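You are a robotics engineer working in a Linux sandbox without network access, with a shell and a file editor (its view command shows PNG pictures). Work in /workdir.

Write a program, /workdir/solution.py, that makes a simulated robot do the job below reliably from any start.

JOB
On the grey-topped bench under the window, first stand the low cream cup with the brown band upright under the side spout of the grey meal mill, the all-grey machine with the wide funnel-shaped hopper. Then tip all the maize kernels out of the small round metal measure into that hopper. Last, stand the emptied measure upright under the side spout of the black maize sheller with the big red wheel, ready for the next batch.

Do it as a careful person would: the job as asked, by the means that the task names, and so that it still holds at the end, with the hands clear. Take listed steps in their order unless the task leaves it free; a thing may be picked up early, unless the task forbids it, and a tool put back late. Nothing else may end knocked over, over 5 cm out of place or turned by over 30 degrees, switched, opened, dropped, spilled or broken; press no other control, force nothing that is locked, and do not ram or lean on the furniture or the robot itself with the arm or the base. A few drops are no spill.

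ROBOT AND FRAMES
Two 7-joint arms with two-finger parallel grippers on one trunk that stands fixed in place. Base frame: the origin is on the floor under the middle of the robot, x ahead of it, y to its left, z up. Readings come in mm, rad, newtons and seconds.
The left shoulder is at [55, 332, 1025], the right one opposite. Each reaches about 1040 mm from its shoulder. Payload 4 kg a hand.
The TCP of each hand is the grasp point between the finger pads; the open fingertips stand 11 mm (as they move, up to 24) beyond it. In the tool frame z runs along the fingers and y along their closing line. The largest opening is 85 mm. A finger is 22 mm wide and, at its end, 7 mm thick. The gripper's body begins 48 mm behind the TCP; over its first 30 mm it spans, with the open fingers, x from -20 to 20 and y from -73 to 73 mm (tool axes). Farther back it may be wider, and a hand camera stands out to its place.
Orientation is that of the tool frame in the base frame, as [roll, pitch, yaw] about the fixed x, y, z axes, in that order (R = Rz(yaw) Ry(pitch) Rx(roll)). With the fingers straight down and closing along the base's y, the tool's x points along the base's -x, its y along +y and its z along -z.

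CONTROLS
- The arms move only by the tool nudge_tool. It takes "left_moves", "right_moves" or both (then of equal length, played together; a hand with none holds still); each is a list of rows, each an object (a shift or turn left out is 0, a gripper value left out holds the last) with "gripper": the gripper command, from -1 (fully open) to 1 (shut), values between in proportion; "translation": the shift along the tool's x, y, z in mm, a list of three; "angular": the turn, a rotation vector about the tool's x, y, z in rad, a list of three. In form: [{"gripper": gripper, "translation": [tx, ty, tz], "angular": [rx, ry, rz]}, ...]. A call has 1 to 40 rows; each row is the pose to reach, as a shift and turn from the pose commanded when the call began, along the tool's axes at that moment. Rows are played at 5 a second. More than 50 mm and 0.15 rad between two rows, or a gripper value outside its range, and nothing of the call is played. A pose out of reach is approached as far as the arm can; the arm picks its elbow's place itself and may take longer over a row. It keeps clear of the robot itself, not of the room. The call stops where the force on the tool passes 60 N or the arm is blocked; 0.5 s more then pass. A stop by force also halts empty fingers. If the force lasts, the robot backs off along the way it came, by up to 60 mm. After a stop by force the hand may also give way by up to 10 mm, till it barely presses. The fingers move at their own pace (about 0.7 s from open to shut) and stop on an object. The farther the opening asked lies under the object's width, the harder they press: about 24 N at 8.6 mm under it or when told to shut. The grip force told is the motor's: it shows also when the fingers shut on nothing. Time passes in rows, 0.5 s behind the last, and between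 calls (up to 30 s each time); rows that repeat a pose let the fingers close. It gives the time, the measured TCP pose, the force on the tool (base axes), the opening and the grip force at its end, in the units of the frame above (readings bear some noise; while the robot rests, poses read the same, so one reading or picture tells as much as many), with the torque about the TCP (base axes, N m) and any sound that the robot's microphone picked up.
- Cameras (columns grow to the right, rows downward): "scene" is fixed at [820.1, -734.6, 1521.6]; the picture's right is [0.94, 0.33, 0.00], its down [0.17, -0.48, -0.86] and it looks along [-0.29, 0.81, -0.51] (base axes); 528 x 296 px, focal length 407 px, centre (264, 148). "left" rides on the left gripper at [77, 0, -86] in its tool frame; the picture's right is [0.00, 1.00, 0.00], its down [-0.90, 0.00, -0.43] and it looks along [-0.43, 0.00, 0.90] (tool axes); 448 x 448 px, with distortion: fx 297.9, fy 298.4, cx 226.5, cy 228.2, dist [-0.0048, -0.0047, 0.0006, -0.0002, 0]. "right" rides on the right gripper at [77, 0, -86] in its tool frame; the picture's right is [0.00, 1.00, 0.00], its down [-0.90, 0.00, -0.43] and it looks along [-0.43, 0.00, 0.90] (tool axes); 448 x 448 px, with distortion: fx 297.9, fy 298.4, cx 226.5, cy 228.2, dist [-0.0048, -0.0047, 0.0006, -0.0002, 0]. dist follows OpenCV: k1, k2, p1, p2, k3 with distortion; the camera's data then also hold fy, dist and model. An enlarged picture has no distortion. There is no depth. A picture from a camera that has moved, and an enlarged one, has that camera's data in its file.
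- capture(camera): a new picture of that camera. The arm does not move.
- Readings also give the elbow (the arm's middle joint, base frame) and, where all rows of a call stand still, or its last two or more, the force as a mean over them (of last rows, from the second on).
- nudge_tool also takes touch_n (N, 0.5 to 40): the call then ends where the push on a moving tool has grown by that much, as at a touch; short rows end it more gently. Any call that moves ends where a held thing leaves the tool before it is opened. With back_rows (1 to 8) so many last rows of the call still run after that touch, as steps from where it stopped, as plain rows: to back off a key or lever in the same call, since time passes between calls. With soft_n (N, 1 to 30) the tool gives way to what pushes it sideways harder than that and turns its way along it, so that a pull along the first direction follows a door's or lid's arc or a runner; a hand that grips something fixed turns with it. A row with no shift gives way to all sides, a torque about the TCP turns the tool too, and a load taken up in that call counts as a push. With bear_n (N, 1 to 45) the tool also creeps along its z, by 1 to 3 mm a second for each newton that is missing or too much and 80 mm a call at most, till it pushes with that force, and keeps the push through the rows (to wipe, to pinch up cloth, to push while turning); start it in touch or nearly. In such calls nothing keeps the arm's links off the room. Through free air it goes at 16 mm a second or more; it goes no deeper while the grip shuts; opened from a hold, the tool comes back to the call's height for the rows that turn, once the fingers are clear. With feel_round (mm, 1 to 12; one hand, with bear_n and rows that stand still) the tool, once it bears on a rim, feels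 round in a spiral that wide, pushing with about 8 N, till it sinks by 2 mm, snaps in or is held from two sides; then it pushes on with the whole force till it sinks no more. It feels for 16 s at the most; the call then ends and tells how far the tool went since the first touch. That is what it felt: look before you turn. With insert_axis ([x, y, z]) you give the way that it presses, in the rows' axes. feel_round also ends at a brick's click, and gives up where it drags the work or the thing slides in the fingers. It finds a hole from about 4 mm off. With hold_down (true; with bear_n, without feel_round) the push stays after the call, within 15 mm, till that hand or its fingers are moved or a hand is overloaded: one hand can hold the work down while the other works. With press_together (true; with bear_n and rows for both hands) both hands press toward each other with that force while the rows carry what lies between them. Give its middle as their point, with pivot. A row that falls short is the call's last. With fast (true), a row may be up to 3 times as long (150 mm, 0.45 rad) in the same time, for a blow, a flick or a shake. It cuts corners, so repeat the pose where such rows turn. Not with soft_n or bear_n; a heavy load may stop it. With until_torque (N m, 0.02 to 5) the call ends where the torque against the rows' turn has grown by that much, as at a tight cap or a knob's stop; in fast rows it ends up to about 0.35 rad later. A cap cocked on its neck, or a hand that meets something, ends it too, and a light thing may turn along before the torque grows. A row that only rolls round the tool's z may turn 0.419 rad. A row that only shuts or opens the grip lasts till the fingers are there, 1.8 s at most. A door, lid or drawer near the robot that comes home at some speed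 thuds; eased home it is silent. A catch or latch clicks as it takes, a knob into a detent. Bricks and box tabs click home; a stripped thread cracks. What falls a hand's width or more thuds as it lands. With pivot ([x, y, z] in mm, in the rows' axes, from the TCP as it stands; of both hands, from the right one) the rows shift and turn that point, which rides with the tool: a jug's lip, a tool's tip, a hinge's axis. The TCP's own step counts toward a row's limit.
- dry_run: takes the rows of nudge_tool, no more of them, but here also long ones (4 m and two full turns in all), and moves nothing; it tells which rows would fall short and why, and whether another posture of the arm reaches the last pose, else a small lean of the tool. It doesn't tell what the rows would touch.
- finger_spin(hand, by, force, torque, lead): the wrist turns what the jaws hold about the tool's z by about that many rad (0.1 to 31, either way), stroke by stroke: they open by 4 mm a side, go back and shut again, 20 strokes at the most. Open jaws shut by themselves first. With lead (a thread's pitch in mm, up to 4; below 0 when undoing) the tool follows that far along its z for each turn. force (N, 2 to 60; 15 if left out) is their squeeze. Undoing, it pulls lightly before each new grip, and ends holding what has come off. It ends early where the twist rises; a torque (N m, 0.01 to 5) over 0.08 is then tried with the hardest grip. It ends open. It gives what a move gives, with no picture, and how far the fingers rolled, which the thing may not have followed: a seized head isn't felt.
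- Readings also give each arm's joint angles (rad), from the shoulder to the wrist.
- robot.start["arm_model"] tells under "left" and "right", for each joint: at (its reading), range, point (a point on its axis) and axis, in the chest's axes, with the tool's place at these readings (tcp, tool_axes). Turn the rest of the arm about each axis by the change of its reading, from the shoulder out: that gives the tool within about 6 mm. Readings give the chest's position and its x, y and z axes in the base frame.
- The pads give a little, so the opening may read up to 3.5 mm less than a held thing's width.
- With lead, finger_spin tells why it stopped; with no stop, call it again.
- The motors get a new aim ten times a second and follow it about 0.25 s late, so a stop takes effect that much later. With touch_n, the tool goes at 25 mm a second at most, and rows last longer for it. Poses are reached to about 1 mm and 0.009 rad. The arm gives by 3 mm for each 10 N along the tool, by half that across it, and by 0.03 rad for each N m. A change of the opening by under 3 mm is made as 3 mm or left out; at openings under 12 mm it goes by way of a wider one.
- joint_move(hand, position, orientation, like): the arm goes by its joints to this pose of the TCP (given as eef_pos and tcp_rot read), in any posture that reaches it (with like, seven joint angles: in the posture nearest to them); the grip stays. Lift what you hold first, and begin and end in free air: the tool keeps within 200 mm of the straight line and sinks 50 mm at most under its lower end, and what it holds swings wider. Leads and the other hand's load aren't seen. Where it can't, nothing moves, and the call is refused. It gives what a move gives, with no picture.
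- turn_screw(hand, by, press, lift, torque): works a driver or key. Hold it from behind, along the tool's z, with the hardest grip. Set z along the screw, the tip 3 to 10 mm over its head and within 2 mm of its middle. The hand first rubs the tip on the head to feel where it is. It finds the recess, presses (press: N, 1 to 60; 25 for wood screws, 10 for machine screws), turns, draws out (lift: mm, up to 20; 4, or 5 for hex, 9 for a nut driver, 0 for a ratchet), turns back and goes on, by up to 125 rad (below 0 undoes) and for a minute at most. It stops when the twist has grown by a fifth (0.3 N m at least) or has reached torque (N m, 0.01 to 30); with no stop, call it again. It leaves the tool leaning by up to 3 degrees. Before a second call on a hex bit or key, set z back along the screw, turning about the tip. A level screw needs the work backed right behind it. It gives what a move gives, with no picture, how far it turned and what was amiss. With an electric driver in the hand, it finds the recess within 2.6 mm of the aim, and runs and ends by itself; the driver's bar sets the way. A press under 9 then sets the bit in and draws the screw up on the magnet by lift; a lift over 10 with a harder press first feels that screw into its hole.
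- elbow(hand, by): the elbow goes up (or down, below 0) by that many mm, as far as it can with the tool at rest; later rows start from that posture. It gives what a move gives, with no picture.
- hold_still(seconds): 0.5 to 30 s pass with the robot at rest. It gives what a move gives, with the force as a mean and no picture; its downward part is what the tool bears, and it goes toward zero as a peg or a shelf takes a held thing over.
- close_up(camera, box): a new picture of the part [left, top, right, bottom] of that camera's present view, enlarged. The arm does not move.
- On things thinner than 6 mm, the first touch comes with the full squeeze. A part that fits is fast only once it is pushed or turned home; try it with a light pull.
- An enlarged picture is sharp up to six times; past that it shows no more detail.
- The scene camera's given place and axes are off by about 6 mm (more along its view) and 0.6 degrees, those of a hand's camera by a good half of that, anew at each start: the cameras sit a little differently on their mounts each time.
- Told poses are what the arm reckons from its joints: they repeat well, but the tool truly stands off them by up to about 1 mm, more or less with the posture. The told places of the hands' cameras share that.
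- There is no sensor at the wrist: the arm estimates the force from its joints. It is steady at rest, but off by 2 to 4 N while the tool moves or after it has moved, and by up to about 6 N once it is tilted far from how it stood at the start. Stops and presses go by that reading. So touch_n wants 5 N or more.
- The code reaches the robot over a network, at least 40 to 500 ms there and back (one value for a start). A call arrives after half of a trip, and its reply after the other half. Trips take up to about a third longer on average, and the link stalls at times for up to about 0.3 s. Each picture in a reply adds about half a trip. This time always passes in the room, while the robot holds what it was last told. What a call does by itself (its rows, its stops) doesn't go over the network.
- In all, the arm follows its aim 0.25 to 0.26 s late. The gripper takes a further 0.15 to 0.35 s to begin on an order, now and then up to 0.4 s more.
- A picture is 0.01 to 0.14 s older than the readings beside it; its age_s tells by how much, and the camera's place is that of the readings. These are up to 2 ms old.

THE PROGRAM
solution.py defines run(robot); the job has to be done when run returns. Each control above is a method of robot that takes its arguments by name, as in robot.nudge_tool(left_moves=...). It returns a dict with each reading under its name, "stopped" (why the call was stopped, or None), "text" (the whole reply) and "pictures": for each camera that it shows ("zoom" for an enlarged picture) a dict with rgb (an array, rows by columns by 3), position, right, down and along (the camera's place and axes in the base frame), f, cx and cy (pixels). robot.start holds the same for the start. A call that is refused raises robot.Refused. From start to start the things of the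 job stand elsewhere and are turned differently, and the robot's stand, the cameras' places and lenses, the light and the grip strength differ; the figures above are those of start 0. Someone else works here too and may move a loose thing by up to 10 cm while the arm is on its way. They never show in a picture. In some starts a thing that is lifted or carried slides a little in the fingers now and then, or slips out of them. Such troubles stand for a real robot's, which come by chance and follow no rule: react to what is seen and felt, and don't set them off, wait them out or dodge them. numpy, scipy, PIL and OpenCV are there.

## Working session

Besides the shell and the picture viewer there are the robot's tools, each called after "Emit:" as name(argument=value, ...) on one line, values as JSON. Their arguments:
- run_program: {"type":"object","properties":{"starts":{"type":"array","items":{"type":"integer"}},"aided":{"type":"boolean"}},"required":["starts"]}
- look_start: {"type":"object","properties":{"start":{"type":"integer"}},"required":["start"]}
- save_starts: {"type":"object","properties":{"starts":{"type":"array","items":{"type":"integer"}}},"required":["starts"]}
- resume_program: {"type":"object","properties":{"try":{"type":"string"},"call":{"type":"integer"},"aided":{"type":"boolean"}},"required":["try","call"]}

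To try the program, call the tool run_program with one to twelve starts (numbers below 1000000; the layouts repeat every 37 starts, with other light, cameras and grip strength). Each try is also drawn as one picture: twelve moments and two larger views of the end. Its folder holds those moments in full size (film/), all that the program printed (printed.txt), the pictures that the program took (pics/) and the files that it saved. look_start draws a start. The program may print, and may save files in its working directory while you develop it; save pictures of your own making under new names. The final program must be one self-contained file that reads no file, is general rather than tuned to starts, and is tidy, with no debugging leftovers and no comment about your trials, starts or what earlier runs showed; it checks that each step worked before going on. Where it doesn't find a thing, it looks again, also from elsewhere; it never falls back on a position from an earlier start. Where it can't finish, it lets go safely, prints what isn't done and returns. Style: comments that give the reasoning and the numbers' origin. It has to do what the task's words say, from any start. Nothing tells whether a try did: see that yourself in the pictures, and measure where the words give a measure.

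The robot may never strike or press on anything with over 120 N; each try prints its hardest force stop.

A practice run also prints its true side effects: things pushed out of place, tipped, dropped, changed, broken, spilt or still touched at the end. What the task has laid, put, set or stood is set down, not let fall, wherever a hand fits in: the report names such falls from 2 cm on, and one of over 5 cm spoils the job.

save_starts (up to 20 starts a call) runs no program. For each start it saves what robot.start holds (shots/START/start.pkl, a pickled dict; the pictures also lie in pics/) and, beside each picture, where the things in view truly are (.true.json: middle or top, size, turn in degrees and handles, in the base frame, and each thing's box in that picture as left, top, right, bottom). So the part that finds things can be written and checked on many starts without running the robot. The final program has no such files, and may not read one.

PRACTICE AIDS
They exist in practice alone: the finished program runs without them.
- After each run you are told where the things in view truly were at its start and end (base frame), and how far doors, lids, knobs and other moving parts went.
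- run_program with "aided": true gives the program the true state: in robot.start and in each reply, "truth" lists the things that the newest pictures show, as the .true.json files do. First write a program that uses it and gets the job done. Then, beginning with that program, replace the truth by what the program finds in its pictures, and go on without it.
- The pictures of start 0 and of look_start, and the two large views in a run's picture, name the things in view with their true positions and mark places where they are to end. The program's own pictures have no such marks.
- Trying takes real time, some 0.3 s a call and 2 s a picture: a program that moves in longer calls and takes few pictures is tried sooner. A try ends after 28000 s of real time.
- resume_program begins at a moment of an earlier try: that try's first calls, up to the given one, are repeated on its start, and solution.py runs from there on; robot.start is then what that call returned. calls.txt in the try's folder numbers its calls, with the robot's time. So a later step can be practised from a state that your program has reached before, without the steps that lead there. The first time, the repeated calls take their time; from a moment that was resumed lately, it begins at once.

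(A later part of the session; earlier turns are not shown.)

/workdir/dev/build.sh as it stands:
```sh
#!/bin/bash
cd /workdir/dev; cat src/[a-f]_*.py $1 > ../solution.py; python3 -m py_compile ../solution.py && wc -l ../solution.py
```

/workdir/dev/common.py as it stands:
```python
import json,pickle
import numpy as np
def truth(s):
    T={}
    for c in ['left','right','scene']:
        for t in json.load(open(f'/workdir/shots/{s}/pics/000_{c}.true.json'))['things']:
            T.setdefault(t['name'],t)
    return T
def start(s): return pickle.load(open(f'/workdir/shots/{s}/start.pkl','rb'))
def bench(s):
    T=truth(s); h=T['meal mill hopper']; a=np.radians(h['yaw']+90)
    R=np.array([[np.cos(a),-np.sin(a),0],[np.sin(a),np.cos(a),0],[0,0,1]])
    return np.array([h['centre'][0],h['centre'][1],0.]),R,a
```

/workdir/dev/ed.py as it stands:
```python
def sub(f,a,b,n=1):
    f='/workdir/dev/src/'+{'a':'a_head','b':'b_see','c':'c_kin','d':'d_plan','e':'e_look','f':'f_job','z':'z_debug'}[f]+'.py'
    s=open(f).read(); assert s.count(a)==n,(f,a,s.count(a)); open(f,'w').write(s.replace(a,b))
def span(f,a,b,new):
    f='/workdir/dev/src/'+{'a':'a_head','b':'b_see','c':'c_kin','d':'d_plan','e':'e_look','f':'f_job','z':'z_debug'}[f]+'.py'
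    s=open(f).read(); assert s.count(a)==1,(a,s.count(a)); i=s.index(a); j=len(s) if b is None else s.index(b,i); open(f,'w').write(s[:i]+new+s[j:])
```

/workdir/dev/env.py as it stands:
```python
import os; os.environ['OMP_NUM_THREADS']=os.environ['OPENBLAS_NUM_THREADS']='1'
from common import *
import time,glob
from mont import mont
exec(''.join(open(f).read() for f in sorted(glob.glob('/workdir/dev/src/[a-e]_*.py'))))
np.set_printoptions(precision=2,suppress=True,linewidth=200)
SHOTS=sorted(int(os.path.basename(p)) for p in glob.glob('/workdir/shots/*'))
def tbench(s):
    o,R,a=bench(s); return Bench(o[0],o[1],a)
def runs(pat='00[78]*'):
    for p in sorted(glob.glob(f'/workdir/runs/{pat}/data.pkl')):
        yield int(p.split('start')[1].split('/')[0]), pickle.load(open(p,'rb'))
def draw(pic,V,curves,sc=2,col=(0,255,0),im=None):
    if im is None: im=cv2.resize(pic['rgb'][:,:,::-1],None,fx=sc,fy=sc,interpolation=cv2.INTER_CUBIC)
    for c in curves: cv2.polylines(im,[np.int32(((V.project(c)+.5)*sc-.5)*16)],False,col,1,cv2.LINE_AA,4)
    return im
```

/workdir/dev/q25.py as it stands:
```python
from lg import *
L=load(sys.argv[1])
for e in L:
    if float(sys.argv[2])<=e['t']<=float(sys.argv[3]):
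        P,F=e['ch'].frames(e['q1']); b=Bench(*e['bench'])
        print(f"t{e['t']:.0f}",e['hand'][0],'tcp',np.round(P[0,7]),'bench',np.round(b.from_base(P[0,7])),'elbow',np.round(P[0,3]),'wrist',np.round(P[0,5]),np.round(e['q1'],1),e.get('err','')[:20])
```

Emit:
run_program(starts=[0,3,7,13,24,29])

```text
start 0: the program ran to its end; ended at 335 s after 178 calls; force stops 0; side effects: none; picture: runs/040_start0/film.png
truly, at the start (base frame, mm): cider cup middle [913.0, 289.0, 829.0], turned -67.0 degrees; meal mill cup spot top [650.0, 32.0, 800.0], turned -90.0 degrees; maize measure middle [739.0, 434.0, 835.0], turned 61.0 degrees; meal mill hopper middle [650.0, 150.0, 1029.0], turned -90.0 degrees; sheller cup spot top [650.0, 400.0, 800.0], turned -90.0 degrees; sheller crank middle [588.0, 540.0, 945.0], turned to -0.0 degrees (shut 0.0, open 360.0); meal mill crank middle [545.0, 150.0, 875.0], turned to 0.0 degrees (shut 0.0, open 360.0); sausage filler crank middle [528.0, -150.0, 862.0], turned to 0.0 degrees (shut 0.0, open 360.0); egg middle [528.0, -610.0, 824.0], turned -13.0 degrees
truly, at the end (base frame, mm): cider cup middle [643.0, 40.0, 829.0], turned 140.0 degrees; meal mill cup spot top [650.0, 32.0, 800.0], turned -90.0 degrees; maize measure middle [652.0, 400.0, 835.0], turned 36.0 degrees; meal mill hopper middle [650.0, 150.0, 1029.0], turned -90.0 degrees; sheller cup spot top [650.0, 400.0, 800.0], turned -90.0 degrees; sheller crank middle [588.0, 540.0, 945.0], turned to -0.0 degrees (shut 0.0, open 360.0); meal mill crank middle [545.0, 150.0, 875.0], turned to 0.0 degrees (shut 0.0, open 360.0); sausage filler crank middle [528.0, -150.0, 862.0], turned to 0.0 degrees (shut 0.0, open 360.0);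 egg middle [528.0, -610.0, 824.0], turned -13.0 degrees
truly, parts that move: sheller crank turns from 0 (shut) to 360 (open) degrees: -0 at the start, -0 to -0 on the way, -0 at the end; meal mill crank turns from 0 (shut) to 360 (open) degrees: 0 at the start, 0 to 0 on the way, 0 at the end; sausage filler crank turns from 0 (shut) to 360 (open) degrees: 0 at the start, 0 to 0 on the way, 0 at the end
Setback: laid down.
The job is done.

start 3: the program ran to its end; ended at 263 s after 167 calls; force stops 0; side effects: none; picture: runs/040_start3/film.png
truly, at the start (base frame, mm): cider cup middle [874.0, -539.0, 829.0], turned -9.0 degrees; meal mill cup spot top [482.0, -437.0, 800.0], turned -135.0 degrees; maize measure middle [806.0, -273.0, 835.0], turned 101.0 degrees; meal mill hopper middle [566.0, -354.0, 1029.0], turned -135.0 degrees; sheller cup spot top [742.0, -177.0, 800.0], turned -135.0 degrees; meal mill crank middle [491.0, -279.0, 875.0], turned to 0.0 degrees (shut 0.0, open 360.0); sausage filler crank middle [267.0, -479.0, 862.0], turned to 0.0 degrees (shut 0.0, open 360.0)
truly, at the end (base frame, mm): cider cup middle [477.0, -423.0, 829.0], turned 101.0 degrees; meal mill cup spot top [482.0, -437.0, 800.0], turned -135.0 degrees; maize measure middle [743.0, -173.0, 835.0], turned 122.0 degrees; meal mill hopper middle [566.0, -354.0, 1029.0], turned -135.0 degrees; meal mill crank middle [491.0, -279.0, 875.0], turned to 0.0 degrees (shut 0.0, open 360.0); sausage filler crank middle [267.0, -479.0, 862.0], turned to 0.0 degrees (shut 0.0, open 360.0)
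truly, parts that move: meal mill crank turns from 0 (shut) to 360 (open) degrees: 0 at the start, 0 to 0 on the way, 0 at the end; sausage filler crank turns from 0 (shut) to 360 (open) degrees: 0 at the start, 0 to 0 on the way, 0 at the end; sheller crank turns from 0 (shut) to 360 (open) degrees: -0 at the start, -0 to -0 on the way, -0 at the end; store first window turns from 0 (shut) to 40 (open) degrees: 0 at the start, 0 to 0 on the way, 0 at the end
Setback: laid down.
The job is done.

start 7: the program ran to its end; ended at 381 s after 200 calls; force stops 0; side effects: none; picture: runs/040_start7/film.png
truly, at the start (base frame, mm): cider cup middle [800.0, 247.0, 829.0], turned -107.0 degrees; meal mill cup spot top [650.0, -68.0, 800.0], turned -90.0 degrees; maize measure middle [789.0, 439.0, 835.0], turned -61.0 degrees; meal mill hopper middle [650.0, 50.0, 1029.0], turned -90.0 degrees; sheller cup spot top [650.0, 300.0, 800.0], turned -90.0 degrees; sheller crank middle [588.0, 440.0, 945.0], turned to -0.0 degrees (shut 0.0, open 360.0); sausage filler crank middle [528.0, -250.0, 862.0], turned to 0.0 degrees (shut 0.0, open 360.0); meal mill crank middle [545.0, 50.0, 875.0], turned to 0.0 degrees (shut 0.0, open 360.0)
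truly, at the end (base frame, mm): cider cup middle [663.0, -66.0, 829.0], turned 11.0 degrees; maize measure middle [659.0, 305.0, 835.0], turned -105.0 degrees; meal mill hopper middle [650.0, 50.0, 1029.0], turned -90.0 degrees; sheller cup spot top [650.0, 300.0, 800.0], turned -90.0 degrees; sheller crank middle [588.0, 440.0, 945.0], turned to -0.0 degrees (shut 0.0, open 360.0); sausage filler crank middle [528.0, -250.0, 862.0], turned to 0.0 degrees (shut 0.0, open 360.0); meal mill crank middle [545.0, 50.0, 875.0], turned to 0.0 degrees (shut 0.0, open 360.0)
truly, parts that move: sheller crank turns from 0 (shut) to 360 (open) degrees: -0 at the start, -0 to -0 on the way, -0 at the end; sausage filler crank turns from 0 (shut) to 360 (open) degrees: 0 at the start, 0 to 0 on the way, 0 at the end; meal mill crank turns from 0 (shut) to 360 (open) degrees: 0 at the start, 0 to 0 on the way, 0 at the end; separator milk cock turns from 0 (shut) to 30 (open) degrees: -0 at the start, -0 to -0 on the way, -0 at the end
Setback: laid down.
The job is done.

start 13: the program ran to its end; ended at 456 s after 231 calls; force stops 0; side effects: none; picture: runs/040_start13/film.png
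truly, at the start (base frame, mm): cider cup middle [441.0, 702.0, 829.0], turned 132.0 degrees; meal mill cup spot top [578.0, 412.0, 800.0], turned -45.0 degrees; maize measure middle [669.0, 815.0, 835.0], turned -169.0 degrees; meal mill hopper middle [495.0, 495.0, 1029.0], turned -45.0 degrees; sheller cup spot top [318.0, 672.0, 800.0], turned -45.0 degrees; sheller crank middle [175.0, 727.0, 945.0], turned to -0.0 degrees (shut 0.0, open 360.0); meal mill crank middle [420.0, 420.0, 875.0], turned to 0.0 degrees (shut 0.0, open 360.0)
truly, at the end (base frame, mm): cider cup middle [579.0, 425.0, 829.0], turned 81.0 degrees; maize measure middle [314.0, 676.0, 835.0], turned -103.0 degrees; meal mill hopper middle [495.0, 495.0, 1029.0], turned -45.0 degrees; sheller crank middle [175.0, 727.0, 945.0], turned to -0.0 degrees (shut 0.0, open 360.0); meal mill crank middle [420.0, 420.0, 875.0], turned to 0.0 degrees (shut 0.0, open 360.0)
truly, parts that move: sheller crank turns from 0 (shut) to 360 (open) degrees: -0 at the start, -0 to -0 on the way, -0 at the end; meal mill crank turns from 0 (shut) to 360 (open) degrees: 0 at the start, 0 to 0 on the way, 0 at the end; sausage filler crank turns from 0 (shut) to 360 (open) degrees: 0 at the start, 0 to 0 on the way, 0 at the end
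Setback: the fingers missed the wall of the cup.
Setback: laid down.
Setback: the measure slid in the fingers and was set down again.
The job is done.

start 24: the program ran to its end; ended at 536 s after 239 calls; force stops 0; side effects: none; picture: runs/040_start24/film.png
truly, at the start (base frame, mm): cider cup middle [963.0, 153.0, 829.0], turned 83.0 degrees; meal mill cup spot top [650.0, -168.0, 800.0], turned -90.0 degrees; maize measure middle [769.0, 202.0, 835.0], turned 8.0 degrees; meal mill hopper middle [650.0, -50.0, 1029.0], turned -90.0 degrees; sheller cup spot top [650.0, 200.0, 800.0], turned -90.0 degrees; sheller crank middle [588.0, 340.0, 945.0], turned to -0.0 degrees (shut 0.0, open 360.0); sausage filler crank middle [528.0, -350.0, 862.0], turned to 0.0 degrees (shut 0.0, open 360.0); meal mill crank middle [545.0, -50.0, 875.0], turned to 0.0 degrees (shut 0.0, open 360.0)
truly, at the end (base frame, mm): cider cup middle [663.0, -165.0, 829.0], turned 4.0 degrees; meal mill cup spot top [650.0, -168.0, 800.0], turned -90.0 degrees; maize measure middle [653.0, 201.0, 835.0], turned -1.0 degrees; meal mill hopper middle [650.0, -50.0, 1029.0], turned -90.0 degrees; sheller cup spot top [650.0, 200.0, 800.0], turned -90.0 degrees; sheller crank middle [588.0, 340.0, 945.0], turned to -0.0 degrees (shut 0.0, open 360.0); sausage filler crank middle [528.0, -350.0, 862.0], turned to 0.0 degrees (shut 0.0, open 360.0); meal mill crank middle [545.0, -50.0, 875.0], turned to 0.0 degrees (shut 0.0, open 360.0)
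truly, parts that move: sheller crank turns from 0 (shut) to 360 (open) degrees: -0 at the start, -0 to -0 on the way, -0 at the end; sausage filler crank turns from 0 (shut) to 360 (open) degrees: 0 at the start, 0 to 0 on the way, 0 at the end; meal mill crank turns from 0 (shut) to 360 (open) degrees: 0 at the start, 0 to 0 on the way, 0 at the end
Setback: laid down.
Setback: the measure slid in the fingers and was set down again.
Setback: the measure has slipped out of the fingers.
The job is done.

start 29: the program ran to its end; ended at 1679 s after 957 calls; force stops 0; side effects: maize measure tipped; picture: runs/040_start29/film.png
truly, at the start (base frame, mm): cider cup middle [994.0, 27.0, 829.0], turned -2.0 degrees; meal mill cup spot top [700.0, -218.0, 800.0], turned -90.0 degrees; maize measure middle [811.0, 66.0, 835.0], turned 104.0 degrees; meal mill hopper middle [700.0, -100.0, 1029.0], turned -90.0 degrees; sheller cup spot top [700.0, 150.0, 800.0], turned -90.0 degrees; sheller crank middle [638.0, 290.0, 945.0], turned to -0.0 degrees (shut 0.0, open 360.0); sausage filler crank middle [578.0, -400.0, 862.0], turned to 0.0 degrees (shut 0.0, open 360.0); meal mill crank middle [595.0, -100.0, 875.0], turned to 0.0 degrees (shut 0.0, open 360.0)
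truly, at the end (base frame, mm): cider cup middle [710.0, -211.0, 829.0], turned 28.0 degrees; meal mill cup spot top [700.0, -218.0, 800.0], turned -90.0 degrees; maize measure middle [643.0, 201.0, 847.0], turned 152.0 degrees; meal mill hopper middle [700.0, -100.0, 1029.0], turned -90.0 degrees; sheller cup spot top [700.0, 150.0, 800.0], turned -90.0 degrees; sheller crank middle [638.0, 290.0, 945.0], turned to 0.0 degrees (shut 0.0, open 360.0); sausage filler crank middle [578.0, -400.0, 862.0], turned to 0.0 degrees (shut 0.0, open 360.0); meal mill crank middle [595.0, -100.0, 875.0], turned to 0.0 degrees (shut 0.0, open 360.0)
truly, parts that move: sheller crank turns from 0 (shut) to 360 (open) degrees: -0 at the start, -0 to -0 on the way, 0 at the end; sausage filler crank turns from 0 (shut) to 360 (open) degrees: 0 at the start, 0 to 0 on the way, 0 at the end; meal mill crank turns from 0 (shut) to 360 (open) degrees: 0 at the start, 0 to 0 on the way, 0 at the end; separator milk cock turns from 0 (shut) to 30 (open) degrees: -0 at the start, -0 to -0 on the way, -0 at the end; separator crank turns from 0 (shut) to 360 (open) degrees: 0 at the start, 0 to 0 on the way, 0 at the end
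Setback: laid down.
Setback: the measure has slipped out of the fingers.
Setback: neither arm can take the measure to its place.
Setback: neither arm can take the measure to its place.
Setback: neither arm can take the measure to its place.
Setback: neither arm can take the measure to its place.
Setback: the measure is not to be seen on the bench.
Setback: the measure is not to be seen on the bench.
Setback: the measure is not to be seen on the bench.
Setback: the measure is not to be seen on the bench.
Setback: the measure is not to be seen on the bench.
Setback: the measure is not to be seen on the bench.
Setback: the measure is not to be seen on the bench.
Setback: the measure is not to be seen on the bench.
Setback: the measure is not to be seen on the bench.
Not done: stand the measure under the spout of the sheller.
```

```bash
cd /workdir/dev; ./build.sh; for s in 0 3 7 13 24 29; do echo "== $s"; grep -v "  w \|hold" ../runs/040_start$s/dbg.txt | head -19 | cut -c1-80; done; python3 lg.py ../runs/040_start* | cut -c1-150 | head -20
```

```text
1788 ../solution.py
== 0
  25 survey left c[256,150]-66 m[89,281]
  25 choose cup left lean 57 to [0, -118] val 43 4s
  59 LAID at [170, 125] 151 1.1
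  66 SETBACK laid down
  99 search c[197,108]101 m[86,282]
  99 choose cup left lean 57 to [0, -118] val 36 3s
 162 placed c[-2,-119]141 m[86,282]
 162 choose measure left lean 20 to [170, 125] val 48 23s
 216 placed c[-2,-119]141 m[170,125]
 216 choose measure left lean 56 to [0, 250] val 58 6s
 285 refused
 306 placed c[-2,-119]141 m[1,251]
 321 search c[-1,-119]140 m[-2,245]
== 3
  20 survey right c[338,79]36 m[116,227]
  20 choose cup right lean 57 to [0, -118] val 42 2s
  50 LAID at [235, 125] -164 1.1
  56 SETBACK laid down
  84 search c[248,162]L-167 m[114,226]
  84 choose cup right lean 57 to [170, 60] val 61 5s
 124 placed c[170,60]? m[114,226]
 128 search c[169,59]96 m[114,226]
 128 choose cup right lean 57 to [0, -118] val 52 3s
 153 placed c[1,-120]146 m[114,226]
 153 choose measure right lean 56 to [0, 250] val 64 6s
 231 placed c[1,-120]146 m[-2,251]
 247 search c[1,-120]144 m[-2,251]?
 254 search c[1,-120]144 m[-1,252]
== 7
  33 survey left c[152,209]-104 m[138,386]
  33 choose cup left lean 22 to [170, 125] val 51 11s
  82 LAID at [170, -70] 110 1.1
  88 SETBACK laid down
 128 search c[188,-101]36 m[139,387]
 128 choose cup right lean 57 to [0, -118] val 45 3s
 178 survey right c[188,-102]36 m[138,385]
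 235 placed c[0,-120]11 m[138,385]
 235 choose measure left lean 48 to [0, 250] val 51 2s
 324 SETBACK replan
 339 placed c[0,-120]11 m[10,252]
 356 search c[-2,-123]-107 m[10,252]?
 363 search c[-2,-123]-107 m[9,250]
== 13
  33 survey left c[108,172]87 m[351,104]
  33 choose cup left lean 63 to [0, -118] val 28 5s
  70 SETBACK the fingers missed the wall of the cup
  81 search c[45,222]90 m[352,102]
  81 choose cup left lean 49 to [0, -118] val 37 4s
 120 LAID at [170, 255] 55 1.1
 127 SETBACK laid down
 158 search c[161,234]L63 m[351,104]
 158 choose cup left lean 36 to [170, 125] val 55 5s
 207 placed c[170,125]? m[351,104]
 212 search c[170,126]12 m[351,104]
 212 choose cup left lean 57 to [0, -118] val 40 2s
 280 placed c[2,-117]32 m[351,104]
 280 choose measure left lean 56 to [0, 250] val 58 4s
 314 SETBACK the measure slid in the fingers and was set down again
 321 search c[2,-117]32 m[354,102]
 321 choose measure left lean 56 to [0, 250] val 59 4s
 346 SETBACK replan
 417 placed c[2,-117]32 m[2,254]
== 24
  34 survey left c[318,187]87 m[123,251]
  34 choose cup left lean 49 to [170, 60] val 42 19s
  86 LAID at [235, 125] -28 0.0
  93 SETBACK laid down
 133 search c[211,130]72 m[122,251]
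 133 choose cup right lean 57 to [0, -118] val 32 10s
 195 survey right c[209,133]72 m[119,253]
 274 placed c[-2,-117]7 m[119,253]
 274 choose measure right lean 70 to [0, 250] val 24 4s
 322 SETBACK the measure slid in the fingers and was set down again
 329 search c[-2,-117]7 m[128,257]
 329 choose measure right lean 70 to [0, 250] val 33 6s
 414 SETBACK the measure has slipped out of the fingers
 454 search c[-2,-117]7 m[-31,196]
 454 choose measure right lean 56 to [0, 250] val 51 4s
 492 placed c[-2,-117]7 m[2,249]
 511 search c[-3,-117]3 m[2,249]?
 518 search c[-3,-117]3 m[-1,247]
== 29
  29 survey left c[280,129]? m[112,166]
  52 search c[280,131]-2 m[112,166]
  52 choose measure right lean 56 to [170, -5] val 47 21s
 108 survey right c[281,130]-2 m[114,165]
 170 placed c[281,130]-2 m[171,-5]
 170 choose cup left lean 57 to [0, -118] val 33 6s
 219 LAID at [40, 190] 142 1.1
 225 SETBACK laid down
 253 search c[67,172]L138 m[176,-7]
 253 choose cup left lean 57 to [105, 125] val 54 5s
 296 placed c[105,125]? m[176,-7]
 301 search c[103,125]12 m[176,-7]
 301 choose cup left lean 57 to [0, -118] val 45 3s
 342 placed c[-1,-119]27 m[176,-7]
 342 choose measure right lean 56 to [0, 250] val 61 4s
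 436 SETBACK the measure has slipped out of the fingers
 464 search c[-1,-119]27 m[-75,276]L53
 464 turned right c[-1,-119]27 m[-75,276]L53
 464 SETBACK replan
s/040_start0 t285 l measure dur 0.0/2.6 dev 0.52 gap 76/76/76 slack 0.27 it found no way there; nothing moved
/040_start24 t322 r None dur 3.2/3.1 dev 0.04 gap 4/4/55 slack 0.66 
/040_start29 t433 r measure dur 2.5/3.1 dev 0.10 gap 45/35/35 slack 0.96 stopped (right hand): the held thing left the tool
```

View /workdir/runs/040_start29/film.png

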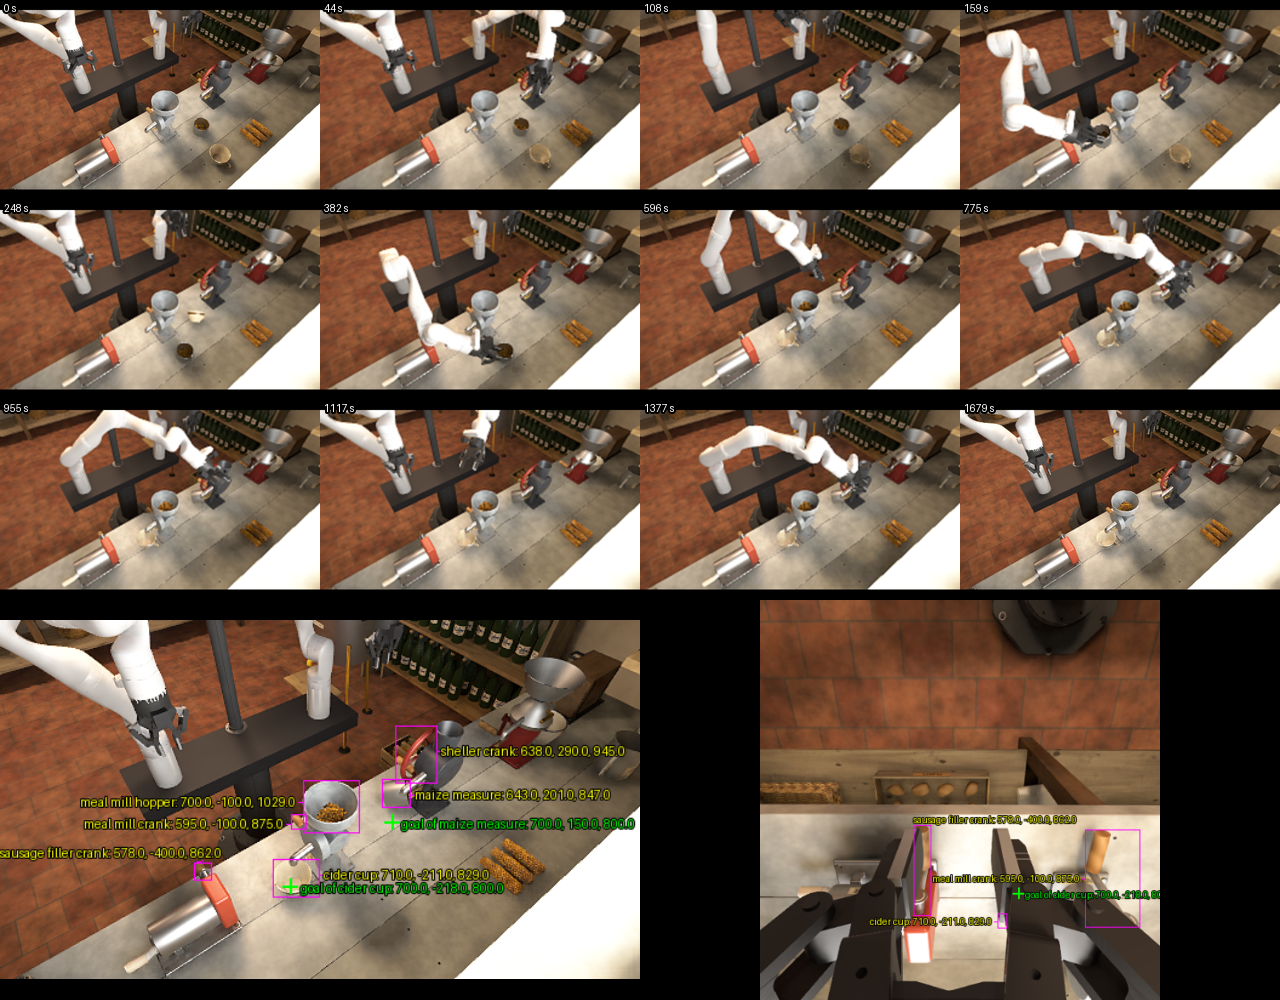

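```bash
cd /workdir/dev; awk '$1>=375 && $1<=800' ../runs/040_start29/dbg.txt | cut -c1-90; python3 q25.py ../runs/040_start29 420 440 | cut -c1-75; awk '$1>=55 && $1<=82' ../runs/040_start13/dbg.txt;  awk '$1>=325 && $1<=420' ../runs/040_start24/dbg.txt; awk '$1>=300 && $1<=342' ../runs/040_start7/dbg.txt
```

```text
 387   hold [ 0 -4 -1] bite 19
 393     w 7.6 > 6.8 z 266
 417     w 6.8 > 6.0 z 353
 430   hold [ 6 -6  1] bite 23
 436     w 6.0 > 0.0 z 215
 436 SETBACK the measure has slipped out of the fingers
 464 search c[-1,-119]27 m[-75,276]L53
 464 turned right c[-1,-119]27 m[-75,276]L53
 464 SETBACK replan
 464 turned right c[-1,-119]27 m[-75,276]L53
 464 SETBACK neither arm can take the measure to its place
 567 search c[-1,-119]27 m[-75,274]L56
 567 turned right c[-1,-119]27 m[-75,274]L56
 567 SETBACK neither arm can take the measure to its place
 638 search c[-1,-119]27 m[-100,354]L33
 638 turned right c[-1,-119]27 m[-100,354]L33
 638 SETBACK neither arm can take the measure to its place
 735 search c[-1,-119]27 m[274,503]L3
 735 turned right c[-1,-119]27 m[274,503]L3
 735 SETBACK neither arm can take the measure to its place
t420 r tcp [ 728. -110. 1181.] bench [  30.  -12. 1181.] elbow [ 175. -180.
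t421 r tcp [ 734. -121. 1191.] bench [  36.  -23. 1191.] elbow [ 192. -214.
t423 r tcp [ 741. -133. 1199.] bench [  44.  -35. 1199.] elbow [ 214. -246.
t424 r tcp [ 749. -148. 1213.] bench [  52.  -50. 1213.] elbow [ 247. -279.
t426 r tcp [ 756. -158. 1211.] bench [  59.  -60. 1211.] elbow [ 280. -311.
t427 r tcp [ 760. -167. 1200.] bench [  63.  -69. 1200.] elbow [ 316. -346.
t429 r tcp [ 762. -169. 1181.] bench [  65.  -71. 1181.] elbow [ 340. -379.
t430 r tcp [ 680.   -1. 1167.] bench [ -18.   96. 1167.] elbow [ 267. -313.
t433 r tcp [ 612.  127. 1084.] bench [ -87.  224. 1084.] elbow [ 266. -282.
t438 r tcp [ 446.  -41. 1095.] bench [-252.   55. 1095.] elbow [  49. -339.
  70 SETBACK the fingers missed the wall of the cup
  81 search c[45,222]90 m[352,102]
  81 choose cup left lean 49 to [0, -118] val 37 4s
 329 search c[-2,-117]7 m[128,257]
 329 choose measure right lean 70 to [0, 250] val 33 6s
 351     w 8.7 > 6.5 z 17
 351   hold [ 2  1 11] bite 16
 364     w 6.5 > 4.7 z 311
 405     w 3.7 > 2.8 z 308
 405   hold [-9  4  9] bite 8
 414     w 2.8 > 0.0 z 101
 414 SETBACK the measure has slipped out of the fingers
 319   hold [9 3 1] bite 32
 324   hold [ 5 -1  3] bite 24
 324 SETBACK replan
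 329     w 6.7 > 5.9 z 51
 339 placed c[0,-120]11 m[10,252]
```

```bash
cd /workdir/dev; ./build.sh; (python3 sim.py > s1.txt 2>&1; python3 sim.py -m -s > s2.txt 2>&1; echo finished) 
```

```text
1788 ../solution.py
Still running in the background as job /tmp/bash_jobs.1000/dcba61c2391f (pid 11332).
```

```bash
cd /workdir/dev; cut -c1-60 s1.txt | tr '\n' '|' ; echo; grep -c . s2.txt; grep -E "FAIL|CRASH|no free|neither" s2.txt | cut -c1-300; awk '{print $1,$2,$3}' s2.txt | tr '\n' '|'
```

```text
0  cpu43 T213 z[266, 367] |1  cpu37 T229 z[308, 367] |2  cpu18 T218 z[43, 367] |3  cpu13 T170 z[43, 367] |4  cpu13 T170 z[40, 367] |5  cpu21 T205 z[284, 367] |6  cpu25 T195 z[159, 367] |7  cpu33 T232 z[350, 367] |8  cpu16 T196 z[37, 367] |9  cpu26 T194 z[147, 367] |10  cpu35 T258 z[138, 367] |11  cpu13 T188 z[20, 367] |12  cpu23 T211 z[350, 367] |13  cpu22 T199 z[231, 367] |14  cpu12 T176 z[18, 367] |15  cpu14 T184 z[20, 367] |16  cpu39 T302 z[268, 367] |17  cpu25 T202 z[43, 367] |18  cpu13 T165 z[31, 367] |19  cpu13 T177 z[23, 367] |20  cpu42 T265 z[214, 367] |21  cpu18 T200 z[43, 367] |22  cpu22 T211 z[140, 367] |23  cpu55 T315 z[206, 367] |24  cpu41 T307 z[153, 367] |25  cpu28 T214 z[305, 367] |26  cpu19 T200 z[35, 367] |27  cpu19 T161 z[93, 367] |28  cpu21 T190 z[98, 367] |29  cpu76 T324 z[367, 329] |30  cpu11 T195 z[19, 367] |31  cpu28 T188 z[43, 367] |32  cpu28 T207 z[275, 367] |33  cpu26 T196 z[267, 367] |34  cpu21 T193 z[312, 367] |35  cpu18 T200 z[49, 367] |36  cpu21 T190 z[174, 367] |
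37
0 cpu28 T243|1 cpu50 T299|2 cpu33 T275|3 cpu26 T256|4 cpu26 T243|5 cpu32 T342|6 cpu36 T280|7 cpu39 T300|8 cpu24 T258|9 cpu30 T336|10 cpu54 T324|11 cpu18 T249|12 cpu28 T293|13 cpu29 T267|14 cpu20 T255|15 cpu25 T249|16 cpu42 T353|17 cpu36 T339|18 cpu20 T248|19 cpu19 T244|20 cpu71 T362|21 cpu32 T271|22 cpu25 T281|23 cpu47 T350|24 cpu31 T289|25 cpu38 T302|26 cpu31 T286|27 cpu20 T191|28 cpu24 T249|29 cpu90 T361|30 cpu14 T253|31 cpu34 T300|32 cpu34 T225|33 cpu35 T290|34 cpu23 T201|35 cpu23 T284|36 cpu28 T266|
```

```bash
cd /workdir/dev; diff -U1 src_bak5/d_plan.py src/d_plan.py | grep -v '^-' | cut -c2- | head -70; sed -n '/def note(self/,/^        places/p;/def search(self):/,/def look_at_hold/p' src/f_job.py; awk 'length>120' ../solution.py; python3 -m pyflakes ../solution.py 2>&1 | head
```

```text
++ src/d_plan.py	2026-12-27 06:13:20.206626805 +0000
@ -28,3 +28,13 @@
        self.up = space.hold.axes[:, 2] if upright else None
        self.end_gaps, self.ceiling = space.gaps(np.array([start, goal])), self.ends[:, 2].max() + rise

    def needs(self, tcp):
        """The clearances that the links and the hand have to keep with the tool at these places.

        Near its ends a way can't be much freer than they are; from there the margin grows.
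        """
        away = np.linalg.norm(tcp[:, None] - self.ends, axis=-1)[..., None]
        need = np.maximum(self.end_gaps - 2 + self.wide / 250 * np.maximum(away - 40, 0),
                          np.minimum(self.end_gaps - 2 + away / 3, LEAST_GAP / 2))
        return np.minimum(need.min(1), self.wide)

@ -33,9 +43,4 @@
        flat = q.reshape(-1, 7)
        tcp = self.chain.pose(flat)[0]
        free = (self.space.gaps(flat) >= self.needs(tcp)).all(1) & (self.chain.slack(flat) > JOINT_SLACK / 2)
        free = (free & (tcp[:, 2] < self.ceiling + 10)).reshape(q.shape[:-1])
@ -109,5 +114,17 @@

    def in_one_move(self, part):
        """Whether a straight joint move can stand for this part of a way."""
        straight = np.linspace(part[0], part[-1], len(part))
        tcp, rot = self.chain.pose(straight)
        if self.up is not None and (rot @ self.up)[:, 2].min() < np.cos(0.08):
            return False
        # A strained shoulder falls behind, and the arm would pass too low; between moves it catches up.
        if abs(part[0, 1]) - abs(part[-1, 1]) > 0.05 and self.chain.stretch(straight).max() > STRAINED:
            return False
        least = np.maximum(np.minimum(self.space.gaps(part).min(0), self.wide), self.needs(tcp))
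        return (self.space.gaps(straight) > least - 0.15 * np.abs(least) - 0.5).all()

    def waypoints(self, way):
        """Few postures such that straight joint moves between them stay free and close to the way."""
        picked, i = [], 0
        while i < len(way) - 1:
@ -115,8 +132,3 @@
            j = max(i + 1, i + reach[0] - 1 if len(reach) else len(way) - 1)
            while j > i + 1 and not self.in_one_move(way[i:j + 1]):
                j = i + max(1, (j - i) * 3 // 4)
@ -141,3 +153,3 @@
    return -(40 * np.maximum(0.3 - chain.slack(q), 0) + 30 * np.maximum(0.55 - q[:, 3], 0)
             + 0.03 * np.maximum(1150 - elbow_height, 0) + 0.1 * np.maximum(chain.stretch(q) - STRAINED, 0))

@ -278,6 +290,6 @@
            yaws = around(72)
            for handle in thing.handles:
                # The outer finger needs an arc of the rim free of the handle; the flatter it lies, the longer.
                ahead, behind = (np.interp(lean, np.radians([30, 56]), (0.65, arc)) for arc in (0.9, 1.2))
                from_pinch = wrap(side * (handle - yaws) - np.pi / 2)
                yaws = yaws[(from_pinch < -ahead) | (from_pinch > behind)]
    def note(self, view, unsure, lost=None):
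        """Takes the doubted vessels' places from a view, but not those of which one view is too `unsure`.

        Unless it is `lost`, a vessel is sought only as far from its last place as somebody may have moved it.
        """
        places = self.bench.to_base(BENCH_PLACES)
    def search(self):
        """Looks for a doubted vessel: from several sides where it was last, then all over the bench."""
        vessel, pictures = CUP if CUP in self.doubted else MEASURE, []
        unsure, self.trusting = set() if self.trusting else set(self.dropped), False
        middles = [None] * 3 + list(self.bench.to_base(PATCHES)) + [None]
        rings = np.concatenate([circle(radius, 8)[1:] for radius in (40, 55, 130)]) + UP * vessel.height
        for middle in middles:
            if middle is None and vessel not in self.things:
                continue
            targets = rings + (on_bench(self.things[vessel].foot) if middle is None else middle)
            targets = targets[self.fixtures.distance(self.bench.from_base(targets)) > 5]
            try:
                pictures.append(self.look_at(targets, (280, 480), 0.85, pictures[-2:] if middle is None else []))
            except NoWay:
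                continue
            self.note(self.view(pictures[-1]), unsure, None if middle is None else vessel)
            if vessel in unsure and len(pictures) % 3 == 0:
                self.note_dropped(vessel, [self.view(picture) for picture in pictures], unsure)
            if vessel not in self.doubted:
                return
        self.trusting = vessel in unsure    # single views see into more corners
        self.use('left' if self.arm.hand == 'right' else 'right')
        raise Setback(f'the {vessel.name} is not to be seen on the bench')

    def look_at_hold(self):
python3.13: No module named pyflakes
```

```bash
cd /workdir/dev; python3 - <<'E'
from ed import sub
sub('f','''        unsure, self.trusting = set() if self.trusting else set(self.dropped), False
''','''        unsure = set() if self.trusting else set(self.dropped)
        self.trusting = False
''')
E
./build.sh; python3 sim.py -m -s 4 | cut -c1-200; rm -rf src_bak6; cp -r src src_bak6; cp ../solution.py final_v6.py; md5sum ../solution.py
```

```text
1789 ../solution.py
4  cpu25 T243 z[40, 367] SLIP cup [276.  57. 800.]; Setback: the cup has slipped out of the fingers.; MOVED measure [ 96. 153. 800.]; Setback: the measure is no longer where it stood.
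c7d7d088893246a5faee55ef2312d702  ../solution.py
```

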